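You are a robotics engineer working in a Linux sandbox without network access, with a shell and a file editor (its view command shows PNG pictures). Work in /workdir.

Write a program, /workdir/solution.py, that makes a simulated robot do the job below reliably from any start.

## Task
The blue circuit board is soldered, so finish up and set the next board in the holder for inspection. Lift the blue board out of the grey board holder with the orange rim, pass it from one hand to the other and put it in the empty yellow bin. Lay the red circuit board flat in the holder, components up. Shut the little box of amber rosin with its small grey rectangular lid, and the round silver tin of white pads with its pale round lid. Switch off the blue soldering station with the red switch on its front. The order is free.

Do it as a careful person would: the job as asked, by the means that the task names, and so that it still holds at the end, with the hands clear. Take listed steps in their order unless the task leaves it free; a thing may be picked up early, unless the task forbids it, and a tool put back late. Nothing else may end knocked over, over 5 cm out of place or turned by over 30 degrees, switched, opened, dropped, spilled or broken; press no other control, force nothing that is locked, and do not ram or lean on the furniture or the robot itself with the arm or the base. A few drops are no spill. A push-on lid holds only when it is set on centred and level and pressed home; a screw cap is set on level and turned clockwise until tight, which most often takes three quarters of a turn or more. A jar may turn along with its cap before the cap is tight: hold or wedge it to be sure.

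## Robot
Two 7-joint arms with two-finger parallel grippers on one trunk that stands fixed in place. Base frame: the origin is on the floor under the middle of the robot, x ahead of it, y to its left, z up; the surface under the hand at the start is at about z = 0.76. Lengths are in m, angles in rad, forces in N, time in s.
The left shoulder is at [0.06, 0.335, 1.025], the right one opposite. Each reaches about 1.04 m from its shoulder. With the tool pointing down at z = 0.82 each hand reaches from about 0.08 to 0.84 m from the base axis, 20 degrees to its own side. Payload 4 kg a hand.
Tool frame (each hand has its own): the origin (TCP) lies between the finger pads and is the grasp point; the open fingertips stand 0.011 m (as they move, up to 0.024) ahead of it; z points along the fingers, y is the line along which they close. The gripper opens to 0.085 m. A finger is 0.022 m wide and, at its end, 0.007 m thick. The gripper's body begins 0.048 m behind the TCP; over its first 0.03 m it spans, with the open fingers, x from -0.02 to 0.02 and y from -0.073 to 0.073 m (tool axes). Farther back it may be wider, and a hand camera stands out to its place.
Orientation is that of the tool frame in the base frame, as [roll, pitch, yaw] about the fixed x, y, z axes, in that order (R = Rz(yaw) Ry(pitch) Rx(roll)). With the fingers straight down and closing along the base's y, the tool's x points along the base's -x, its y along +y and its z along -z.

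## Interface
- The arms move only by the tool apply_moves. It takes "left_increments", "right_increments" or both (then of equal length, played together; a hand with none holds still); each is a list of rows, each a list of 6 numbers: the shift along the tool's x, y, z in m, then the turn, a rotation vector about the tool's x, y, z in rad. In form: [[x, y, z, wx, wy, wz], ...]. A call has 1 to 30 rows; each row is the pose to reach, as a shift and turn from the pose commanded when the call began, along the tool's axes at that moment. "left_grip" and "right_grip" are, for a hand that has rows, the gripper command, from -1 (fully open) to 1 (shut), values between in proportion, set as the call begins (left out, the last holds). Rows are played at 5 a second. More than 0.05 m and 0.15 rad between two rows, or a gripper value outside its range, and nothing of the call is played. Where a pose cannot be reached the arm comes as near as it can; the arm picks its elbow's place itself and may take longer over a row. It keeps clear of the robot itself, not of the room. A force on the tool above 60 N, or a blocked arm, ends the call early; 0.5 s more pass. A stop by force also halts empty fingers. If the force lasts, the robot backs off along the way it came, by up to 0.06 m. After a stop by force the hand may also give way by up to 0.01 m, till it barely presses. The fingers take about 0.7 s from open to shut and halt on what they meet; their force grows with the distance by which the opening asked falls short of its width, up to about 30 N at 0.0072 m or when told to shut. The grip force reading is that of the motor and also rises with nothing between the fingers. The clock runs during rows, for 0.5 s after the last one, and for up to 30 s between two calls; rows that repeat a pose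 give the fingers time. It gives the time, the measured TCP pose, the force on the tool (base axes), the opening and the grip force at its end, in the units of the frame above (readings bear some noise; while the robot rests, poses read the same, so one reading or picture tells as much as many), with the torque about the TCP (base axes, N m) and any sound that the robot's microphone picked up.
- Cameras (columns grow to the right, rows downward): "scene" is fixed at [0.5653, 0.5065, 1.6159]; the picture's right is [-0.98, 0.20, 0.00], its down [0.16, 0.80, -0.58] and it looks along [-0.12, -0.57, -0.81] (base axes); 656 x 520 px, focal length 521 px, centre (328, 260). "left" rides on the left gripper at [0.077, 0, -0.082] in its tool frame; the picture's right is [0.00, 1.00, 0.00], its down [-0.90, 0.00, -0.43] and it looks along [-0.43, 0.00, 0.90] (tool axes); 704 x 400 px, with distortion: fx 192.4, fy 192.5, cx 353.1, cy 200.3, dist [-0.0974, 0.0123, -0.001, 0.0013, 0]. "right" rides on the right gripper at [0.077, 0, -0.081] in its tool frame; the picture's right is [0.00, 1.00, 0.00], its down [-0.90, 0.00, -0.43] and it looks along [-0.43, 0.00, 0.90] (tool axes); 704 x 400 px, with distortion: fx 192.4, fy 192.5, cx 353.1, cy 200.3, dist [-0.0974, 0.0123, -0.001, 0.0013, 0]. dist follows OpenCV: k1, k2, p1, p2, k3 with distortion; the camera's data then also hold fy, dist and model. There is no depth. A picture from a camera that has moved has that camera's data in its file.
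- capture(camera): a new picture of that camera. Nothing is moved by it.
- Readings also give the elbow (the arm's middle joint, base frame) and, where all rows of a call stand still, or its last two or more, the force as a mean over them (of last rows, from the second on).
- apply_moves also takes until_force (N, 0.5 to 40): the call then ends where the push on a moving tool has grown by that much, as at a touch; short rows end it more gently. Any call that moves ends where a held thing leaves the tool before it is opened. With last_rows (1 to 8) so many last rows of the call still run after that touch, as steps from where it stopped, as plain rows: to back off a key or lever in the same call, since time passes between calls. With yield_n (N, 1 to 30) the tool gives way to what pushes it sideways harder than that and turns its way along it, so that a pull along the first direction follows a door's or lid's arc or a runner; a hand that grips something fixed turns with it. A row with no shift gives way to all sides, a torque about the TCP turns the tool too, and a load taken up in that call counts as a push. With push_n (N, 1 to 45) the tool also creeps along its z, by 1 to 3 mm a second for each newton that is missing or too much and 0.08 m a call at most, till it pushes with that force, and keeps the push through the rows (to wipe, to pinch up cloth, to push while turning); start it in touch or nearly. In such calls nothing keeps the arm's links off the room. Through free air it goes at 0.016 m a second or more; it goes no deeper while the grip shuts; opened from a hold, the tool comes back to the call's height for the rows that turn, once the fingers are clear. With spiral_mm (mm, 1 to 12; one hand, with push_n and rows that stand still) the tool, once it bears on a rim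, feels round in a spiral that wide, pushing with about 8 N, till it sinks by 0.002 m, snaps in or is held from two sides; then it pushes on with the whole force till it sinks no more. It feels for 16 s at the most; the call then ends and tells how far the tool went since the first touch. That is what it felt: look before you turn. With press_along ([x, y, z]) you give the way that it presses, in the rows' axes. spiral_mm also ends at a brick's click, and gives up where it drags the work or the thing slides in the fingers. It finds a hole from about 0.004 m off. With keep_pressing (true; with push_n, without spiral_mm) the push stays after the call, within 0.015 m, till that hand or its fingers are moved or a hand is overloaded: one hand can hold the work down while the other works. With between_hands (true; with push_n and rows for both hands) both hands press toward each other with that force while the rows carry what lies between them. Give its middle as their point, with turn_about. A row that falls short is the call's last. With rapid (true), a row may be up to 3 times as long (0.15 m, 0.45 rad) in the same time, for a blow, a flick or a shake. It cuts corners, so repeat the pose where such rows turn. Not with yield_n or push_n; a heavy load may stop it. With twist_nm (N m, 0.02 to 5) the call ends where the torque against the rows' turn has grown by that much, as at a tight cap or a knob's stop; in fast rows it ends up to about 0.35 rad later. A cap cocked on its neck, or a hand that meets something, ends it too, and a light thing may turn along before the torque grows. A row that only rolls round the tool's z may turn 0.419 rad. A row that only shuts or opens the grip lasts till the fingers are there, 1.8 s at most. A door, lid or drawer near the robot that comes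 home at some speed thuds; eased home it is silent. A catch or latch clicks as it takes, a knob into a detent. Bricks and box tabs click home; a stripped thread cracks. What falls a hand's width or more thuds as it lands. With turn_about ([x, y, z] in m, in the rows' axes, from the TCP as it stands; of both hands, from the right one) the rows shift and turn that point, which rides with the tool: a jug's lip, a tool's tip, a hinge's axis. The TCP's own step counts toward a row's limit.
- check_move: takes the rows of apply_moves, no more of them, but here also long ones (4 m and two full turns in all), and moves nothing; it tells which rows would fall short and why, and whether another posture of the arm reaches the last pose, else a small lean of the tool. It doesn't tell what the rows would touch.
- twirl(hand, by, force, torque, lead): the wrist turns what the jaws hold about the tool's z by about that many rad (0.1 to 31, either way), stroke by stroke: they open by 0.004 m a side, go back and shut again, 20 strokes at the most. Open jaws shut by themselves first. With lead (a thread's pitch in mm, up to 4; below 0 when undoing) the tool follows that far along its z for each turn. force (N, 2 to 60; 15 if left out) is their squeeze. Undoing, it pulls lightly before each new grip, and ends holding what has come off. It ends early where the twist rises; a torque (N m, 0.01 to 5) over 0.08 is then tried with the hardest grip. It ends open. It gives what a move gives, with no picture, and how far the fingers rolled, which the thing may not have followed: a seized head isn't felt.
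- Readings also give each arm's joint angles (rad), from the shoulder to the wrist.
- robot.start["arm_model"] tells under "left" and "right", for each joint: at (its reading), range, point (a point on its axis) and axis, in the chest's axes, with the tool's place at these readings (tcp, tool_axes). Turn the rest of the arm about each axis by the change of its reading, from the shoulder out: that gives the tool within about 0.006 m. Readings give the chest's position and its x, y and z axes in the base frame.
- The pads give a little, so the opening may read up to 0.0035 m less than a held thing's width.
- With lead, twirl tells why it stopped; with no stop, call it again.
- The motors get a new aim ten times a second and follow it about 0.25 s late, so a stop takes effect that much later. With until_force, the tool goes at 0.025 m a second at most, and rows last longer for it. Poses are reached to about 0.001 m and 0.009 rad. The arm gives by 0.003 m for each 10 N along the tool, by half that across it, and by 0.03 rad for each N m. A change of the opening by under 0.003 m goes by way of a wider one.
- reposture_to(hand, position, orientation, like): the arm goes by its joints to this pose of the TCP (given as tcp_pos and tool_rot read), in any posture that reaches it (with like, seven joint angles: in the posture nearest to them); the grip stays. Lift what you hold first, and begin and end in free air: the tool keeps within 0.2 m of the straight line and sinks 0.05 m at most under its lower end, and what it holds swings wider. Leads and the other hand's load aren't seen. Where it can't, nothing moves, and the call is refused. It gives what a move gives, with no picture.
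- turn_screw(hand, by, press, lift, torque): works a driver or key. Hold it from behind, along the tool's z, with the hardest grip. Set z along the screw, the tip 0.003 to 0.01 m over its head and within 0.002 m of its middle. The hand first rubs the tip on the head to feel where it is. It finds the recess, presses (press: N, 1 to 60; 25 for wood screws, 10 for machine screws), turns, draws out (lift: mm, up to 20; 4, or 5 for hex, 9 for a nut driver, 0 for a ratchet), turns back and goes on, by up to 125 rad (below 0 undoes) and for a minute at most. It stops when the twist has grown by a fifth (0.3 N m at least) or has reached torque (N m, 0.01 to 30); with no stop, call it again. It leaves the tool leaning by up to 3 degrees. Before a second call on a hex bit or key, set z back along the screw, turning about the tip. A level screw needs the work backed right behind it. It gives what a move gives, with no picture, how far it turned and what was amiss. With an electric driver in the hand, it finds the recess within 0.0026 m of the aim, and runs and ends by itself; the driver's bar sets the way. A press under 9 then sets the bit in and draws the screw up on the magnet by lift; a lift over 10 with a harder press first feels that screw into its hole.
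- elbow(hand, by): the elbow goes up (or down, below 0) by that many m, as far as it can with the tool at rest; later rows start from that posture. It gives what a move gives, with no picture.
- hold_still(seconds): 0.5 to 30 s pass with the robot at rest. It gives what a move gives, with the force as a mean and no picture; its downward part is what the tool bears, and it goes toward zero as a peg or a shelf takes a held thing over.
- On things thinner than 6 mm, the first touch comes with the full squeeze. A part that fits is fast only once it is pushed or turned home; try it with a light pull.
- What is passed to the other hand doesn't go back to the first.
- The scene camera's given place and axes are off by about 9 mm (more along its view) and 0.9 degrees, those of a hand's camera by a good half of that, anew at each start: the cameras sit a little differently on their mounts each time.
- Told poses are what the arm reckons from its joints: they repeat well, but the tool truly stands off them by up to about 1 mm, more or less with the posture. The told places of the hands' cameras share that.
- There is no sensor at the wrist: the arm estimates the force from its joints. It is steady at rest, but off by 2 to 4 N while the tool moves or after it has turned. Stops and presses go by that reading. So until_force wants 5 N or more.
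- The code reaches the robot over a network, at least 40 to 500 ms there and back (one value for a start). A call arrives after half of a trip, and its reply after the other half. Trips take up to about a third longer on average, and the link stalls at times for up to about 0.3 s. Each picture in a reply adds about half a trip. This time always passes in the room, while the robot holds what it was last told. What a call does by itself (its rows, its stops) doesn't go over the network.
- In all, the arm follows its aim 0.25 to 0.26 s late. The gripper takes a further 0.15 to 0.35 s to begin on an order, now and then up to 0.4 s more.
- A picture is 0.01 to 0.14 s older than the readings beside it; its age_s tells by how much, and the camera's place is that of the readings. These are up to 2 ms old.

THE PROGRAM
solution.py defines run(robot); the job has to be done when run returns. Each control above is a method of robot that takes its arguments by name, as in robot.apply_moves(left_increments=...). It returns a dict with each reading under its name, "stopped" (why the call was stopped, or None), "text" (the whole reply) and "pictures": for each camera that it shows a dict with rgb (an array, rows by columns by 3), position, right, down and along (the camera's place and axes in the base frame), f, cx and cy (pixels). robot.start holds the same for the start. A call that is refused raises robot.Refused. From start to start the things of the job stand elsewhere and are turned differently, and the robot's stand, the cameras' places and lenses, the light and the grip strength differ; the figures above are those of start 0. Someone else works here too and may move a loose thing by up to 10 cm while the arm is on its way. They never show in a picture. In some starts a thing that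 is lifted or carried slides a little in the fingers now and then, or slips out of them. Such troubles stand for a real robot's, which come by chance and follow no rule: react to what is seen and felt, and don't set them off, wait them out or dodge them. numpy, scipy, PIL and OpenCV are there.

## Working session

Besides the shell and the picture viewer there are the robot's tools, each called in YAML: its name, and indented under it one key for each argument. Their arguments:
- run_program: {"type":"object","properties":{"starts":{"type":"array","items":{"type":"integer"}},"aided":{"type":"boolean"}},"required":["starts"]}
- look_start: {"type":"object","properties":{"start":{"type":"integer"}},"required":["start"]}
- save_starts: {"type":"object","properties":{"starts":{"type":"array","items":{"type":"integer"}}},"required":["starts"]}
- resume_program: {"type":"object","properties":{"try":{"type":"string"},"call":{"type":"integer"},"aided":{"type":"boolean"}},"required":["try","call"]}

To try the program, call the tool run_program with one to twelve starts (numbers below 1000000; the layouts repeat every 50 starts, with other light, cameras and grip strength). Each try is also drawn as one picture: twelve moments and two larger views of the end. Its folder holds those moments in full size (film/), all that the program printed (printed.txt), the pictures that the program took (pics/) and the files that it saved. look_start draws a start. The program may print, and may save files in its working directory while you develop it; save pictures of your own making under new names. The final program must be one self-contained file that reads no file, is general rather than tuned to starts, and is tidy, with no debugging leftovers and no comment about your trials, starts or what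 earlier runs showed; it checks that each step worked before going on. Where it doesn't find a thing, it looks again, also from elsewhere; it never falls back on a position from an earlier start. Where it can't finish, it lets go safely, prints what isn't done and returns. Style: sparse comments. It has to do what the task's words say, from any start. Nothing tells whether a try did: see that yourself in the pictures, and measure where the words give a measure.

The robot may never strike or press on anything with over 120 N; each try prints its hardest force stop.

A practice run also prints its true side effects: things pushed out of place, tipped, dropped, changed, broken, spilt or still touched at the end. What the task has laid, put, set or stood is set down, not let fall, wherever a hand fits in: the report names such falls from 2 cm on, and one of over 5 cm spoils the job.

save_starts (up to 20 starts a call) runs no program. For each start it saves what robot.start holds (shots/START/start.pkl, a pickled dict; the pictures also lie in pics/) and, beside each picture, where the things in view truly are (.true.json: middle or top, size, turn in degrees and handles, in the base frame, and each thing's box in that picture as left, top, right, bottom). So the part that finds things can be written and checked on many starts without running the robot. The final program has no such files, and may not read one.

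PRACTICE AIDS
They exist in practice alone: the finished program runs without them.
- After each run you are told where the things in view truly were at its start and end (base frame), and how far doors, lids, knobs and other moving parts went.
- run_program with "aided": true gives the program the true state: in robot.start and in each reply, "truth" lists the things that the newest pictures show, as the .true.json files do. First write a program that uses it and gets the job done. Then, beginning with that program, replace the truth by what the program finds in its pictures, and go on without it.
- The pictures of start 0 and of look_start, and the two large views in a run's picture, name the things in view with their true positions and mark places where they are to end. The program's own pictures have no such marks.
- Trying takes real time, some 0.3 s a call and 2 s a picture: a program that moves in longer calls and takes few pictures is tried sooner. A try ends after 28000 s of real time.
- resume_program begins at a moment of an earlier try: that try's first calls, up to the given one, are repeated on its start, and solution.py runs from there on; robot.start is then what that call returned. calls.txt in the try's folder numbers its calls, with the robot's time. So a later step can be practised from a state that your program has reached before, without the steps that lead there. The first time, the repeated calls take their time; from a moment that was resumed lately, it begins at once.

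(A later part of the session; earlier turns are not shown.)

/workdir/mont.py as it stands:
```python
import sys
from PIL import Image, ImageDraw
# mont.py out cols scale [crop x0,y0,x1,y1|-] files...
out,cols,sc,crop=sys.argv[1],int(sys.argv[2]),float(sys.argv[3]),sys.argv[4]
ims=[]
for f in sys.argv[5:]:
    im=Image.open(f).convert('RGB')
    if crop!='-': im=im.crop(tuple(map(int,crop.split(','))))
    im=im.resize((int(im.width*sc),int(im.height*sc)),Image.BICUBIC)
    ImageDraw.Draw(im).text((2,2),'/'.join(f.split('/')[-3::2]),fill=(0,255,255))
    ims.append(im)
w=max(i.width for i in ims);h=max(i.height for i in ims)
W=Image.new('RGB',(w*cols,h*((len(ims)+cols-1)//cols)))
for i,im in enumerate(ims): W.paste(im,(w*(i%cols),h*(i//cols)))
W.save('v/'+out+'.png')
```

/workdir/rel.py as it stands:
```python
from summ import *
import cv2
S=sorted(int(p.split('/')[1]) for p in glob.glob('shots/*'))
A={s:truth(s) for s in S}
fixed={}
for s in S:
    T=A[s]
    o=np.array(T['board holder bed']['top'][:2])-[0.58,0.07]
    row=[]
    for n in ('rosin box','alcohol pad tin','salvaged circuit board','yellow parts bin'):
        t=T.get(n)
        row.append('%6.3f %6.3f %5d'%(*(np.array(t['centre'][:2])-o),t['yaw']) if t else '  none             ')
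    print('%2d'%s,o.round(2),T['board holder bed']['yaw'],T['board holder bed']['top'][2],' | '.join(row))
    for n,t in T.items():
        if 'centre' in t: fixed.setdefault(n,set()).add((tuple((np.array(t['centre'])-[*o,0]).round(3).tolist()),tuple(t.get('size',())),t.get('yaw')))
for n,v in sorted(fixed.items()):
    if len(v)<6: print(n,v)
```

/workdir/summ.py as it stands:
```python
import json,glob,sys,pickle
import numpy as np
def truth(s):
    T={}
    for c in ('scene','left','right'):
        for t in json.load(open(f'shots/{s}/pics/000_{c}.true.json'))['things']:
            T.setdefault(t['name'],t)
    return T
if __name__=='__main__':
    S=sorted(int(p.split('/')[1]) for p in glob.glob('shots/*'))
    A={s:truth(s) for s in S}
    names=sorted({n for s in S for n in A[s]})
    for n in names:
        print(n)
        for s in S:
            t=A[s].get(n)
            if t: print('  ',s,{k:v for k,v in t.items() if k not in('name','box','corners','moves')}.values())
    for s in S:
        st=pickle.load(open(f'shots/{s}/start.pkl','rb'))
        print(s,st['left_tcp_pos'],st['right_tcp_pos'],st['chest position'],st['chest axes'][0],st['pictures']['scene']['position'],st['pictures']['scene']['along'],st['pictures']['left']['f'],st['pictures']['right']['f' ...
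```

View /workdir/start0/pics/000_scene.png

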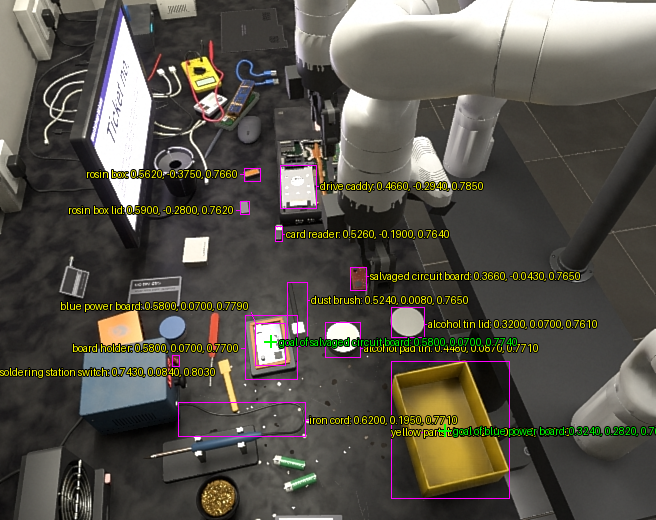

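```bash
cd /workdir && sed -n '/^def run/,$p' runs/005_start0/solution.py; sed -n '/^def run/,$p' runs/006_start0/solution.py; python3 rel.py; ls runs/003_start0/pics runs/004_start0/pics runs/005_start0/pics
```

```text
def run(robot):
    b=X(robot)
    try:
        b.jump('left',(0.35,0.45,1.0),down(1.2))
        h='right'
        c,y=b.tr('blue power board'); capb=np.array([-0.029,0.015,0]); cap=c+Rz(y)@capb
        R=down(y+np.arctan2(-0.015,0.029)+np.pi/2)
        cap[2]=0.7805+tip(0.007)
        b.jump(h,cap+0.06*Z,R); b.go(h,cap+0.02*Z,R,grip=G(0.018)); b.fine(h,cap+0.008*Z,R,4); b.shot(h)
        b.go(h,cap,R,step=0.002,until_force=5); b.grip(h,1); b.shot(h)
        b.go(h,cap+0.03*Z,R,step=0.004); b.shot(h); b.tr('blue power board')
        # board pose in tool
        Rb=R.T@Rz(y); pb=R.T@(np.array([c[0],c[1],0.775])-cap)
        b.go(h,cap+0.06*Z,R)
        RB=Rz(np.pi/2); PB=np.array([0.45,-0.02,0.84])
        R2=RB@Rb.T; p2=PB-R2@pb
        b.go(h,(p2+cap+0.06*Z)/2,Rz(-np.pi/2)@R); b.go(h,p2,R2); b.shot(h); b.tr('blue power board')
        h='left'; RL=down(np.pi/2,-0.87); g=PB+RB@[0.02,0,0]-RL[:,2]*0.008
        b.jump(h,g-RL[:,2]*0.1,RL); b.go(h,g-RL[:,2]*0.05,RL,grip=G(0.066)); b.shot(h); b.shot('scene')
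        b.go(h,g,RL,step=0.005,until_force=6); b.shot(h); b.shot('right'); b.shot('scene'); b.grip(h,1); b.tr('blue power board')
        b.grip('right',G(0.018)); b.go('right',p2+0.02*Z,R2);b.go('right',p2+[0,-0.2,0.08],R2); b.shot(h); b.tr('blue power board')
        c,y=b.tr('yellow parts bin'); RL=down(np.pi/2,-0.42); p=c+[0,0.025,0]; p[2]=0.9
        b.go(h,g+0.05*Z,RL); b.go(h,p,RL); b.shot(h); b.go(h,p-0.06*Z,RL); b.go(h,p-0.12*Z,RL,step=0.002,until_force=5); b.shot(h); b.tr('blue power board')
        b.grip(h,G(0.06)); b.go(h,p,RL); b.shot(h); b.tr('blue power board')
        # tin lid
        c,y=b.tr('alcohol tin lid'); R=down(1.0); c[2]=0.76+tip(0.072)
        b.go(h,c+0.1*Z,R,grip=G(0.072)); b.fine(h,c+0.006*Z,R); b.go(h,c-0.004*Z,R,step=0.001,until_force=5)
        p,_=b.pose(h); b.go(h,p+Z*(tip(0.063)-tip(0.072)),R); b.grip(h,1); p,_=b.pose(h)
        b.go(h,p+0.035*Z,R,step=0.005); b.shot(h); l,_=b.tr('alcohol tin lid'); t,_=b.tr('alcohol pad tin')
        p,_=b.pose(h); p[:2]+=t[:2]-l[:2]; b.fine(h,p,R); b.shot(h)
        b.go(h,p-0.025*Z,R,step=0.001,until_force=5); b.shot(h); b.tr('alcohol tin lid')
        o=b.call('apply_moves',left_increments=[[0]*6]*8,push_n=15); print(brief(o,h)); b.shot(h); b.tr('alcohol tin lid')
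        b.grip(h,G(0.075)); b.go(h,p+0.02*Z,R); b.shot(h); b.tr('alcohol tin lid'); b.grip(h,1)
        b.go(h,p,R); b.go(h,p-0.02*Z,R,step=0.001,until_force=5)
        for f in (10,20,35):
            o=b.call('apply_moves',left_increments=[[0]*6]*8,push_n=f); print(brief(o,h))
        b.go(h,p+0.03*Z,R); b.shot(h); b.tr('alcohol tin lid'); b.tr('alcohol pad tin')
        # red board
        c,y=b.tr('salvaged circuit board'); capb=np.array([-0.0255,0.018,0]); cap=c+Rz(y)@capb
        R=down(y+np.arctan2(-0.018,0.0255)-np.pi/2); cap[2]=0.7665+tip(0.007)
        b.go(h,cap+0.06*Z,R,grip=G(0.018)); b.fine(h,cap+0.008*Z,R); b.go(h,cap,R,step=0.002,until_force=5); b.grip(h,1)
        b.go(h,cap+0.045*Z,R,step=0.004); b.shot(h); b.tr('salvaged circuit board')
        Rb=R.T@Rz(y); pb=R.T@(np.array([c[0],c[1],0.76])-cap)
        RB=Rz(-np.pi/2); PB=np.array([0.58,0.07,0.774]); R2=RB@Rb.T; p2=PB-R2@pb
        b.go(h,p2+0.03*Z,R2); b.fine(h,p2+0.009*Z,R2); b.shot(h); b.tr('salvaged circuit board')
        b.go(h,p2-0.003*Z,R2,step=0.001,until_force=5); b.shot(h); b.tr('salvaged circuit board')
        b.grip(h,G(0.018)); b.go(h,p2+0.03*Z,R2); b.shot(h); b.tr('salvaged circuit board'); b.tr('board holder')
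        # rosin
        h='right'; c,y=b.tr('rosin box lid'); R=down(y); c[2]=0.76+tip(0.026)
        b.go(h,c+0.08*Z,R,grip=G(0.026)); b.fine(h,c+0.007*Z,R); b.go(h,c-0.004*Z,R,step=0.001,until_force=5)
        p,_=b.pose(h); b.go(h,p+Z*0.0012,R); b.grip(h,1); p,_=b.pose(h)
        b.go(h,p+0.025*Z,R,step=0.005); b.shot(h); l,_=b.tr('rosin box lid'); t,y=b.tr('rosin box')
        R=down(y-np.pi); p=np.array([t[0],t[1],p[2]+0.018]); b.fine(h,p,R,3); b.shot(h)
        b.go(h,p-0.015*Z,R,step=0.001,until_force=5); b.shot(h); b.tr('rosin box lid')
        o=b.call('apply_moves',right_increments=[[0]*6]*8,push_n=12); print(brief(o,h)); b.shot(h); b.tr('rosin box lid')
        b.go(h,p+0.01*Z,R,step=0.002); b.shot(h); b.tr('rosin box lid'); b.tr('rosin box')
        b.go(h,p-0.015*Z,R,step=0.001,until_force=5); b.grip(h,G(0.03))
        b.go(h,p-0.016*Z,R,step=0.002); b.grip(h,1); b.go(h,p,R); p=p+[0.03,0.15,0]; R=down(-1.57); b.go(h,p,R)
        b.go(h,p-0.02*Z,R,step=0.001,until_force=5); b.grip(h,G(0.03)); b.go(h,p+0.03*Z,R); b.shot(h); b.tr('rosin box lid'); b.tr('rosin box')
        # switch
        h='left'; c,_=b.tr('soldering station switch'); R=down(np.pi,-1.1)
        p=c+[-0.002,0,-0.006]-R[:,2]*tip(0)-R[:,0]*0.011
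        b.go(h,p2+0.08*Z,R2,grip=1); b.jump(h,p+[-0.06,0,0.05],R); b.fine(h,p+[-0.015,0,0],R); b.shot(h)
        b.go(h,p+[0.01,0,0],R,step=0.001,until_force=8); b.go(h,p+[-0.04,0,0.02],R,grip=-1); b.shot(h); b.tr('soldering station switch')
    finally:
        b.save()
def run(robot):
    b=X(robot)
    mode={11:0,38:1,-34:2}[int(b.T['rosin box']['yaw'])]
    try:
        b.jump('right',(0.45,-0.35,1.0),down(-1.2))
        h='left'
        c=np.array([0.32,0.07,0]); R=down(1.0 if mode<2 else 1.57); c[2]=0.76+tip(0.072)
        b.go(h,c+0.1*Z,R,grip=G(0.072)); b.fine(h,c+0.006*Z,R,1); b.go(h,c-0.004*Z,R,step=0.002,until_force=5)
        p,_=b.pose(h); b.go(h,p+Z*(tip(0.063)-tip(0.072)),R); b.grip(h,1); p,_=b.pose(h)
        b.go(h,p+0.028*Z,R,step=0.005); b.shot(h); l,_=b.tr('alcohol tin lid'); t,_=b.tr('alcohol pad tin')
        p,_=b.pose(h); p[:2]+=t[:2]-l[:2]
        for d in (10,8,6,5,4,3,2,1,0):
            q=p+R[:,mode%2]*d/1000; b.go(h,q,R); b.go(h,q,R); b.go(h,q-0.009*Z,R,step=0.002,until_force=15); print('TIN',d); b.tr('alcohol tin lid'); b.tr('alcohol pad tin')
            if 'snap' in b.last['text']: break
        b.grip(h,G(0.075)); b.go(h,p+0.04*Z,R); b.tr('alcohol tin lid'); b.tr('alcohol pad tin')
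        c,y=b.tr('salvaged circuit board'); capb=np.array([-0.0255,0.018,0]); cap=c+Rz(y)@capb
        R=down(wrap(y+np.arctan2(-0.018,0.0255)-np.pi/2,2,np.pi)); cap[2]=0.7665+tip(0.007)
        b.go(h,cap+0.06*Z,R,grip=G(0.018)); b.fine(h,cap+0.008*Z,R,1); b.go(h,cap,R,step=0.002,until_force=5); b.grip(h,1)
        b.go(h,cap+0.045*Z,R,step=0.004); b.shot(h); c,y=b.tr('salvaged circuit board')
        Rb=R.T@Rz(y); pb=R.T@(np.array([c[0],c[1],0.76])-cap)
        RB=Rz(-np.pi/2); PB=np.array([0.58,0.07,0.774])
        def at(dy,dz,tilt):
            Rt=RB@Rot.from_euler('x',tilt).as_matrix(); P=PB+RB@[0,-0.026+dy,dz]+Rt@[0,0.026,0]; R2=Rt@Rb.T
            return P-R2@pb,R2
        b.jump(h,*at(0.003,0.04,0.1)); b.fine(h,*at(0.003,0.009,0.1),1); b.go(h,*at(0.003,0.0015,0.1),step=0.002,until_force=5); b.tr('salvaged circuit board')
        b.go(h,*at(-0.001,0.0015,0.1),step=0.0005,until_force=5); b.tr('salvaged circuit board'); b.shot(h); b.tr('board holder')
        if mode==0:
            b.go(h,*at(-0.001,0.0015,0.0),step=0.001,turn=0.02,until_force=10); b.tr('salvaged circuit board')
            b.go(h,*at(-0.001,-0.002,0.0),step=0.001,turn=0.02,until_force=10); b.tr('salvaged circuit board')
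        b.grip(h,G(0.018)); b.tr('salvaged circuit board'); b.go(h,*at(0,0.03,0)); b.shot(h); b.tr('salvaged circuit board'); b.tr('board holder')
        p=PB+RB@[0,0.012,0.012+tip(0)]; R=down(1.57); b.go(h,p+0.01*Z,R,grip=1); b.go(h,p,R); b.go(h,p-0.015*Z,R,step=0.001,until_force=10); b.tr('salvaged circuit board'); b.go(h,p+0.03*Z,R,grip=-1); b.shot(h); b.tr('salvaged circuit board'); b.tr('board holder')
        b.jump(h,(0.4,0.4,1.0),down(1.5))
        h='right'; c,y=b.tr('rosin box lid'); R=down(y); c[2]=0.76+tip(0.026)
        b.go(h,c+0.08*Z,R,grip=G(0.026)); b.fine(h,c+0.007*Z,R,1); b.go(h,c-0.004*Z,R,step=0.002,until_force=5)
        p,_=b.pose(h); b.go(h,p+Z*0.0012,R); b.grip(h,1); p,_=b.pose(h)
        b.go(h,p+0.035*Z,R,step=0.005); b.shot(h); l,_=b.tr('rosin box lid'); t,y=b.tr('rosin box')
        y=wrap(y,-1.8,np.pi); R=down(y); p=np.array([t[0],t[1],p[2]+0.018]); b.go(h,p+0.02*Z,R); b.shot(h)
        for d in (8,6,5,4,3,2,1,0):
            q=p+R[:,mode%2]*d/1000*(mode<2); Q=down(y+(mode==2)*d*0.06)
            b.go(h,q,Q); b.go(h,q,Q); b.go(h,q-0.009*Z,Q,step=0.002,until_force=12); print('ROSIN',d); b.tr('rosin box lid'); b.tr('rosin box')
            if 'snap' in b.last['text']: break
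        b.grip(h,G(0.03)); b.go(h,p+0.03*Z,R); b.shot(h); b.tr('rosin box lid'); b.tr('rosin box')
        # tracking of small steps
        p0,R0=b.pose(h)
        for ax in (0,1):
            for i in range(10):
                r=[0]*6; r[ax]=0.0003*(1 if i<5 else -1); b.call('apply_moves',right_increments=[r]*2); p1,R1=b.pose(h); print('step',(R0.T@(p1-p0)*1000).round(1),(Rot.from_matrix(R0.T@R1).as_rotvec()*1000).round(0))
        for i in range(3):
            b.call('hold_still',seconds=0.5); p1,R1=b.pose(h); print('hold',(R0.T@(p1-p0)*1000).round(1))
    finally:
        b.save(); print(' '*3000)
 0 [0. 0.] -90.0 0.774  0.562 -0.375    11 |  0.448  0.087    40 |  0.366 -0.043   174 |  0.324  0.282     0
 1 [0. 0.] -90.0 0.774  0.546 -0.115   -34 |  0.302 -0.083    78 |  0.415 -0.046   -75 |  0.338  0.214    64
 2 [0.05 0.05] -90.0 0.774  0.631 -0.250  -100 |  0.322  0.001   167 |  0.432  0.099  -123 |  0.304  0.423  -178
 3 [0.   0.05] -90.0 0.774  0.638 -0.139    88 |  0.405  0.105   124 |  0.379 -0.017   -77 |  0.394  0.276   175
 4 [0. 0.] -90.0 0.774  0.665 -0.079    38 |  0.323 -0.012   -21 |  0.456 -0.042   -36 |  0.418  0.254   -12
 5 [0.05 0.05] -90.0 0.774  0.872 -0.238  -145 |  0.427  0.100    56 |  0.437 -0.027   166 |  0.320  0.294    12
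 6 [0. 0.] -90.0 0.774  0.637 -0.407   -22 |  0.450  0.108    77 |  0.397 -0.024   -66 |  0.391  0.297   -74
 7 [-0.05  0.05] -90.0 0.774  0.571 -0.350   147 |  0.435  0.091    93 |  0.296 -0.024  -128 |  0.391  0.313  -112
 8 [0.   0.05] -90.0 0.774  0.553 -0.232   -70 |  0.313  0.150  -174 |  0.361 -0.084   164 |  0.339  0.271    98
 9 [-0.05  0.05] -90.0 0.774  0.897 -0.348   -97 |  0.435  0.043   -75 |  0.442 -0.048   -30 |  0.390  0.205    98
10 [0.   0.05] -90.0 0.774  0.583 -0.192  -163 |  0.285 -0.024   -57 |  0.382 -0.049     8 |  0.379  0.260     6
11 [0.  0.1] -90.0 0.774  0.609 -0.171  -150 |  0.394  0.069   104 |  0.420 -0.037   -86 |  0.414  0.235   176
12 [-0.05  0.05] -90.0 0.774  0.864 -0.231   102 |  0.315 -0.009    48 |  0.438 -0.097   127 |  0.321  0.269   -29
13 [0.  0.1] -90.0 0.774  0.592 -0.425  -159 |  0.490  0.218  -132 |  0.332 -0.090   -20 |  0.326  0.239    70
14 [0.   0.05] -90.0 0.774  0.623 -0.204  -145 |  0.417  0.029    96 |  0.326 -0.042     9 |  0.443  0.190     4
15 [0. 0.] -90.0 0.774  0.607 -0.192  -131 |  0.308 -0.053    46 |  0.410 -0.053    25 |  0.413  0.215   -85
16 [-0.05  0.05] -90.0 0.774  0.636 -0.295  -100 |  0.300 -0.037   107 |  0.401  0.006    76 |  0.417  0.230   129
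17 [0.   0.05] -90.0 0.774  0.805 -0.205   -99 |  0.419  0.018   113 |  0.308 -0.048   -39 |  0.375  0.302    31
18 [0.   0.05] -90.0 0.774  0.602 -0.157   -60 |  0.349  0.224   102 |  0.313 -0.009   -31 |  0.318  0.388  -167
19 [-0.05  0.1 ] -90.0 0.774  0.613 -0.413   164 |  0.317 -0.006   -98 |  0.461 -0.091    82 |  0.374  0.211   -46
20 [0.   0.05] -90.0 0.774  0.698 -0.068  -175 |  0.423  0.099   102 |  0.460 -0.023   -85 |  0.406  0.296    90
21 [-0.05  0.05] -90.0 0.774  0.890 -0.357   -26 |  0.315 -0.073    54 |  0.449 -0.063    70 |  0.329  0.293    59
22 [0.   0.05] -90.0 0.774  0.612 -0.425  -148 |  0.289 -0.065  -106 |  0.439  0.019    96 |  0.348  0.244  -112
23 [0.   0.05] -90.0 0.774  0.566 -0.192   168 |  0.353 -0.033   157 |  0.460 -0.053   113 |  0.334  0.281   -42
24 [-0.05  0.05] -90.0 0.774  0.817 -0.171  -165 |  0.451  0.090    57 |  0.462 -0.039   175 |  0.377  0.278   -57
25 [-0.05  0.  ] -90.0 0.774  0.696 -0.110   179 |  0.400 -0.023  -128 |  0.295 -0.052   161 |  0.311  0.277   169
26 [0. 0.] -90.0 0.774  0.814 -0.239   -34 |  0.303 -0.037  -107 |  0.452 -0.096   -22 |  0.434  0.314  -179
27 [0.  0.1] -90.0 0.774  0.795 -0.169  -177 |  0.414  0.097   148 |  0.414 -0.023    83 |  0.391  0.281   116
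28 [0.05 0.  ] -90.0 0.774  0.579 -0.170   102 |  0.435  0.032    53 |  0.318 -0.041   -94 |  0.419  0.233     9
29 [-0.05  0.  ] -90.0 0.774  0.661 -0.092     1 |  0.443  0.104   100 |  0.456 -0.083  -121 |  0.353  0.272  -165
30 [0.05 0.05] -90.0 0.774  0.900 -0.291    59 |  0.295 -0.047  -158 |  0.433 -0.088     6 |  0.391  0.245   -12
31 [0. 0.] -90.0 0.774  0.777 -0.205    55 |  0.454  0.064   114 |  0.324 -0.042   176 |  0.347  0.196    90
32 [0.05 0.1 ] -90.0 0.774  0.612 -0.341   -12 |  0.431  0.116   -46 |  0.381 -0.001   -18 |  0.374  0.287   -79
33 [0.05 0.1 ] -90.0 0.774  0.630 -0.332    62 |  0.363  0.005    83 |  0.343 -0.079   172 |  0.332  0.179   -93
34 [0.05 0.05] -90.0 0.774  0.596 -0.419    31 |  0.458  0.009  -131 |  0.332 -0.020   -93 |  0.373  0.294   164
35 [-0.05  0.1 ] -90.0 0.774  0.682 -0.095   -17 |  0.303 -0.075  -145 |  0.439  0.010   -86 |  0.355  0.276  -117
36 [0.   0.05] -90.0 0.774  0.781 -0.171    -2 |  0.339 -0.020   -94 |  0.394  0.109  -164 |  0.417  0.252   -85
37 [0.   0.05] -90.0 0.774  0.599 -0.162    83 |  0.443  0.088  -145 |  0.285 -0.025   118 |  0.332  0.386   170
38 [0.  0.1] -90.0 0.774  0.873 -0.196   -77 |  0.457  0.014   -56 |  0.334 -0.008  -178 |  0.334  0.277   -42
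39 [0.   0.05] -90.0 0.774  0.643 -0.300    52 |  0.442  0.120   135 |  0.376 -0.025  -149 |  0.300  0.381   180
alcohol tin lid {((0.32, 0.07, 0.761), (0.063, 0.063, 0.003), -90.0)}
ashtray collar {((0.72, -0.361, 0.847), (0.083, 0.083, 0.013), -102.0)}
battery lock slider {((0.309, -0.231, 0.791), (), None)}
blue power board {((0.58, 0.07, 0.779), (0.076, 0.046, 0.011), -90.0)}
board holder {((0.58, 0.07, 0.77), (0.11, 0.08, 0.02), -90.0)}
brass wool {((0.69, 0.313, 0.779), (), None)}
brass wool tip cleaner {((0.69, 0.313, 0.773), (0.064, 0.062, 0.026), -90.0)}
card reader {((0.526, -0.19, 0.764), (0.038, 0.014, 0.008), 77.0)}
cell charger {((0.68, 0.39, 0.776), (0.072, 0.1, 0.032), -90.0)}
drive caddy {((0.467, -0.294, 0.785), (0.123, 0.071, 0.011), -96.0), ((0.466, -0.294, 0.785), (0.123, 0.071, 0.011), -96.0)}
dust brush {((0.524, 0.008, 0.765), (0.137, 0.022, 0.01), 90.0), ((0.524, 0.009, 0.765), (0.137, 0.022, 0.01), 90.0)}
hard drive {((0.568, 0.396, 0.764), (0.1, 0.07, 0.009), -11.0)}
iron cord {((0.62, 0.195, 0.771), (), None)}
iron heat dial {((0.733, 0.124, 0.8), (), None)}
iron stand {((0.7, 0.24, 0.786), (0.064, 0.15, 0.052), -90.0)}
laptop {((0.383, -0.384, 0.78), (0.376, 0.238, 0.022), -96.0)}
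laptop fan wheel {((0.349, -0.254, 0.785), (), None)}
laptop lid {((0.384, -0.384, 0.764), (), None)}
memory module {((0.354, -0.391, 0.786), (0.068, 0.03, 0.003), -96.0)}
monitor panel {((0.796, -0.393, 0.95), (), None)}
paste spreader {((0.66, 0.13, 0.764), (0.1, 0.018, 0.008), -82.0)}
rechargeable cell {((0.578, 0.281, 0.767), (0.014, 0.05, 0.014), -113.0), ((0.566, 0.314, 0.767), (0.014, 0.05, 0.014), -82.0)}
rosin box lid {((0.59, -0.28, 0.762), (0.034, 0.017, 0.004), -90.0)}
screw carton lid {((0.699, -0.17, 0.777), (0.062, 0.048, 0.002), -98.0)}
small screw carton {((0.699, -0.17, 0.768), (0.06, 0.046, 0.016), -98.0)}
solder reel {((0.45, 0.463, 0.793), (0.078, 0.051, 0.066), -90.0), ((0.45, 0.464, 0.793), (0.078, 0.051, 0.066), -90.0)}
soldering iron {((0.706, 0.24, 0.803), (0.015, 0.178, 0.015), -90.0)}
soldering station switch {((0.743, 0.084, 0.803), (), None)}
runs/003_start0/pics:
000_left.json
000_left.png
000_right.json
000_right.png
000_scene.json
000_scene.png
002_right.json
002_right.png
004_right.json
004_right.png
007_right.json
007_right.png
009_right.json
009_right.png
012_right.json
012_right.png
014_right.json
014_right.png
018_left.json
018_left.png
020_left.json
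020_left.png
024_left.json
024_left.png
026_left.json
026_left.png
030_left.json
030_left.png
032_left.json
032_left.png
034_left.json
034_left.png
035_scene.json
035_scene.png
038_left.json
038_left.png
040_left.json
040_left.png
043_left.json
043_left.png
045_left.json
045_left.png
049_left.json
049_left.png

runs/004_start0/pics:
000_left.json
000_left.png
000_right.json
000_right.png
000_scene.json
000_scene.png
003_right.json
003_right.png
006_right.json
006_right.png
008_right.json
008_right.png
011_right.json
011_right.png
013_right.json
013_right.png
016_right.json
016_right.png
019_right.json
019_right.png
021_right.json
021_right.png
024_right.json
024_right.png
026_right.json
026_right.png
028_right.json
028_right.png
029_scene.json
029_scene.png
031_right.json
031_right.png
033_right.json
033_right.png
036_right.json
036_right.png
038_left.json
038_left.png
041_left.json
041_left.png
043_left.json
043_left.png
046_left.json
046_left.png
048_left.json
048_left.png
051_left.json
051_left.png
054_left.json
054_left.png
056_left.json
056_left.png
059_left.json
059_left.png
061_left.json
061_left.png
064_left.json
064_left.png
124_left.json
124_left.png
127_left.json
127_left.png
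131_left.json
131_left.png
133_left.json
133_left.png
138_left.json
138_left.png
140_left.json
140_left.png
144_left.json
144_left.png
147_left.json
147_left.png

runs/005_start0/pics:
000_left.json
000_left.png
000_right.json
000_right.png
000_scene.json
000_scene.png
010_right.json
010_right.png
013_right.json
013_right.png
016_right.json
016_right.png
021_right.json
021_right.png
025_left.json
025_left.png
026_scene.json
026_scene.png
028_left.json
028_left.png
029_right.json
029_right.png
030_scene.json
030_scene.png
036_left.json
036_left.png
040_left.json
040_left.png
044_left.json
044_left.png
047_left.json
047_left.png
057_left.json
057_left.png
061_left.json
061_left.png
063_left.json
063_left.png
066_left.json
066_left.png
069_left.json
069_left.png
079_left.json
079_left.png
088_left.json
088_left.png
093_left.json
093_left.png
095_left.json
095_left.png
099_left.json
099_left.png
109_right.json
109_right.png
114_right.json
114_right.png
116_right.json
116_right.png
118_right.json
118_right.png
120_right.json
120_right.png
132_right.json
132_right.png
139_left.json
139_left.png
142_left.json
142_left.png
```

```bash
cd /workdir && python3 mont.py a 1 1.3 - shots/0/pics/000_left.png shots/0/pics/000_right.png; python3 - <<'E'
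import pickle
st=pickle.load(open('shots/0/start.pkl','rb'))
print({k:(v if k not in('pictures','text') else None) for k,v in st.items()})
print({k:v for k,v in st['pictures']['left'].items() if k!='rgb'})
E
```

```text
{'stopped': None, 'text': None, 't': 0.0, 'left_tcp_pos': [0.4369, 0.1429, 1.0823], 'left_tool_rot': [3.141, 0.0, -3.141], 'left_ft_force': [0.0, 0.0, 0.0], 'left_wrist_torque': [0.0, 0.0, 0.0], 'left_width': 0.0853, 'left_grip_force': 0.1, 'left_joint angles': [0.073, 0.307, -0.538, 1.422, 0.155, 1.456, 2.534], 'left_elbow': [0.1841, 0.327, 1.4271], 'right_tcp_pos': [0.4343, -0.1507, 1.0521], 'right_tool_rot': [-3.142, 0.0, -3.142], 'right_ft_force': [0.0, 0.0, 0.0], 'right_wrist_torque': [0.0, 0.0, 0.0], 'right_width': 0.0853, 'right_grip_force': 0.1, 'right_joint angles': [-0.073, 0.342, -0.726, 1.515, 0.23, 1.37, 2.471], 'right_elbow': [0.196, -0.347, 1.4232], 'chest position': [0.0002, -0.0001, 1.0248], 'chest axes': [[1.0, -0.0002, 0.0], [0.0002, 1.0, 0.0], [0.0, 0.0, 1.0]], 'pictures': None, 'arm_model': {'left': {'at': [0.07348, 0.30665, -0.53756, 1.42175, 0.15621, 1.45508, 2.53369], 'range': [[-3.05433, 3.05433], [-2.19911, 2.19911], [-3.05433, 3.05433], [0.03491, 2.53073], [-3.05433, 3.05433], [-2.04204, 2.04204], [-3.05433, 3.05433]], 'point': [[0.06, 0.33, -0.1284], [0.0604, 0.3354, 0.0], [0.1242, 0.3371, 0.2006], [0.184, 0.3272, 0.4021], [0.3505, 0.2036, 0.3792], [0.4367, 0.1434, 0.367], [0.4367, 0.1431, 0.1996]], 'axis': [[0.0, 0.0, -1.0], [0.0733, 0.9973, 0.0], [0.3011, -0.0221, 0.9533], [0.5498, 0.8209, -0.1546], [0.8152, -0.5676, -0.1148], [0.5714, 0.8207, 0.0], [0.0005, -0.0004, -1.0]], 'slides': [False, False, False, False, False, False, False], 'tcp': [0.4368, 0.1431, 0.0575], 'tool_axes': [[-1.0, 0.0003, -0.0005], [0.0003, 1.0, -0.0004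], [0.0005, -0.0004, -1.0]]}, 'right': {'at': [-0.07313, 0.34278, -0.72553, 1.51512, 0.22986, 1.37061, 2.47226], 'range': [[-3.05433, 3.05433], [-2.19911, 2.19911], [-3.05433, 3.05433], [0.03491, 2.53073], [-3.05433, 3.05433], [-2.04204, 2.04204], [-3.05433, 3.05433]], 'point': [[0.06, -0.33, -0.1284], [0.0596, -0.3354, 0.0], [0.1297, -0.3469, 0.1981], [0.1966, -0.347, 0.3977], [0.3531, -0.2152, 0.3577], [0.4345, -0.1507, 0.3367], [0.4344, -0.1506, 0.1692]], 'axis': [[0.0, 0.0, 1.0], [0.073, 0.9973, 0.0], [-0.3352, 0.0245, -0.9418], [-0.5687, 0.7917, 0.223], [-0.7687, -0.608, 0.1986], [-0.6205, 0.7842, -0.0003], [-0.0004, 0.0001, 1.0]], 'slides': [False, False, False, False, False, False, False], 'tcp': [0.4345, -0.1506, 0.0272], 'tool_axes': [[-1.0, 0.0, -0.0004], [0.0, 1.0, -0.0001], [0.0004, -0.0001, -1.0]]}}}
{'position': array([0.3605, 0.1432, 1.1632]), 'right': array([-1.0e-04,  1.0e+00, -1.2e-03]), 'down': array([9.029e-01, 6.000e-04, 4.299e-01]), 'along': array([ 0.4299, -0.001 , -0.9029]), 'f': 192.4, 'cx': 353.1, 'cy': 200.3, 'fy': 192.5, 'dist': array([-0.0974,  0.0123, -0.001 ,  0.0013,  0.    ]), 'model': 'radial', 'age_s': 0.017}
```

View /workdir/v/a.png

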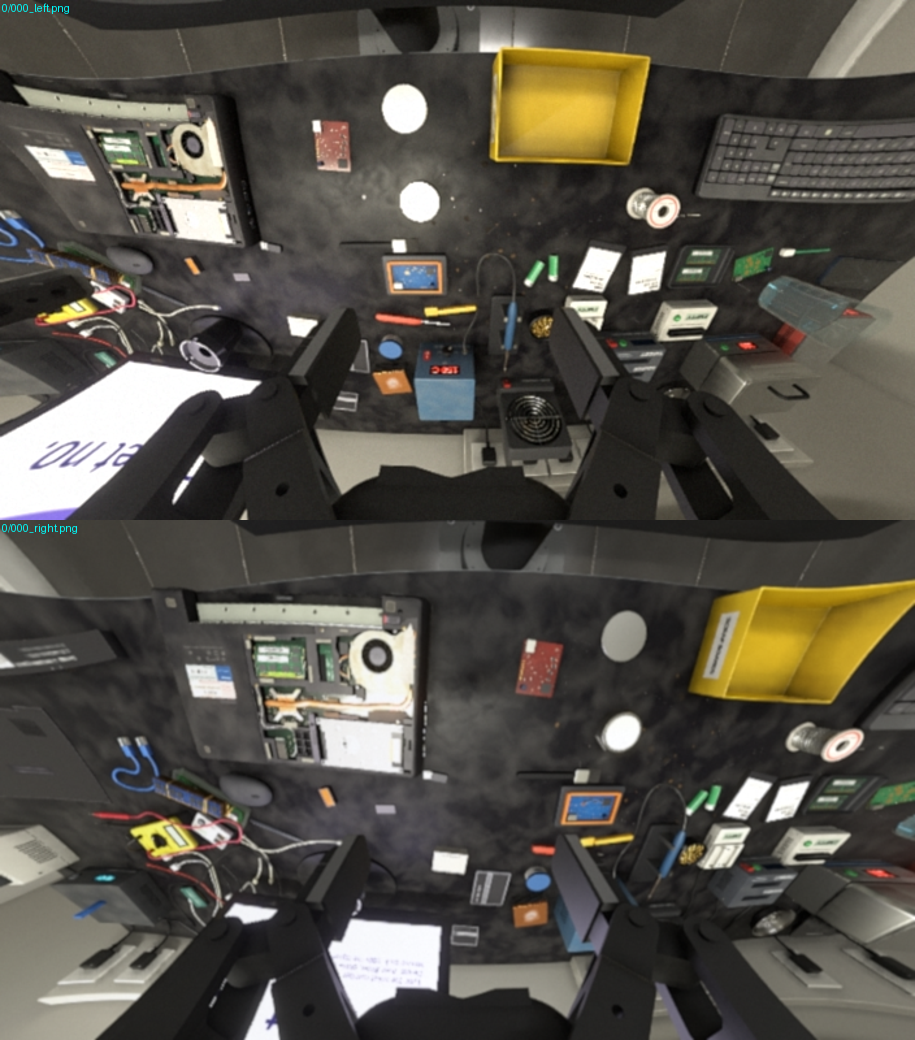

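```bash
cd /workdir && p=runs/005_start0/pics; python3 mont.py a 3 1.3 170,60,540,380 $p/010_right.png $p/016_right.png $p/025_left.png $p/057_left.png $p/061_left.png $p/079_left.png $p/093_left.png $p/109_right.png $p/114_right.png; grep -n "holder" runs/006_start*/printed.txt | cut -c1-170; python3 -c "
import json
for t in json.load(open('shots/0/pics/000_scene.true.json'))['things']: print(t['name'],t.get('moves'),t.get('size'), [k for k in t if k not in ('name','moves','size','centre','yaw','box')])"
```

```text
runs/006_start0/printed.txt:81:   TRUE board holder {'centre': [0.58, 0.07, 0.77], 'yaw': -90.0, 'tilt': 0, 'foot_top_z': [0.76, 0.78]}
runs/006_start0/printed.txt:90:   TRUE board holder {'centre': [0.58, 0.07, 0.77], 'yaw': -90.0, 'tilt': 0, 'foot_top_z': [0.76, 0.78]}
runs/006_start0/printed.txt:97:   TRUE board holder {'centre': [0.58, 0.07, 0.77], 'yaw': -90.0, 'tilt': 0, 'foot_top_z': [0.76, 0.78]}
runs/006_start1/printed.txt:81:   TRUE board holder {'centre': [0.58, 0.07, 0.77], 'yaw': -90.0, 'tilt': 0, 'foot_top_z': [0.76, 0.78]}
runs/006_start1/printed.txt:86:   TRUE board holder {'centre': [0.58, 0.07, 0.77], 'yaw': -90.0, 'tilt': 0, 'foot_top_z': [0.76, 0.78]}
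runs/006_start1/printed.txt:93:   TRUE board holder {'centre': [0.58, 0.07, 0.77], 'yaw': -90.0, 'tilt': 0, 'foot_top_z': [0.76, 0.78]}
runs/006_start4/printed.txt:75:   TRUE board holder {'centre': [0.58, 0.07, 0.77], 'yaw': -90.0, 'tilt': 0, 'foot_top_z': [0.76, 0.78]}
runs/006_start4/printed.txt:80:   TRUE board holder {'centre': [0.58, 0.07, 0.77], 'yaw': -90.0, 'tilt': 0, 'foot_top_z': [0.76, 0.78]}
runs/006_start4/printed.txt:87:   TRUE board holder {'centre': [0.58, 0.07, 0.77], 'yaw': -90.0, 'tilt': 0, 'foot_top_z': [0.76, 0.78]}
blue power board None [0.076, 0.046, 0.011] ['tilt', 'foot_top_z']
yellow parts bin None [0.125, 0.18, 0.06] ['tilt', 'foot_top_z']
salvaged circuit board None [0.069, 0.052, 0.011] ['tilt', 'foot_top_z']
board holder bed None [0.08, 0.05] ['top']
rosin box None [0.034, 0.017, 0.013] ['tilt', 'foot_top_z']
alcohol pad tin None [0.06, 0.06, 0.023] ['tilt', 'foot_top_z']
soldering station switch turns None ['axis', 'pivot', 'now', 'shut_open']
laptop fan wheel turns None ['axis', 'pivot', 'now', 'shut_open']
battery lock slider slides None ['axis', 'now', 'shut_open']
card reader None [0.038, 0.014, 0.008] ['tilt', 'foot_top_z']
drive caddy None [0.123, 0.071, 0.011] ['tilt', 'foot_top_z']
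dust brush None [0.137, 0.022, 0.01] ['tilt', 'foot_top_z']
alcohol tin lid None [0.063, 0.063, 0.003] ['tilt', 'foot_top_z']
board holder None [0.11, 0.08, 0.02] ['tilt', 'foot_top_z']
rosin box lid None [0.034, 0.017, 0.004] ['tilt', 'foot_top_z']
iron cord None None ['corners', 'top_z']
```

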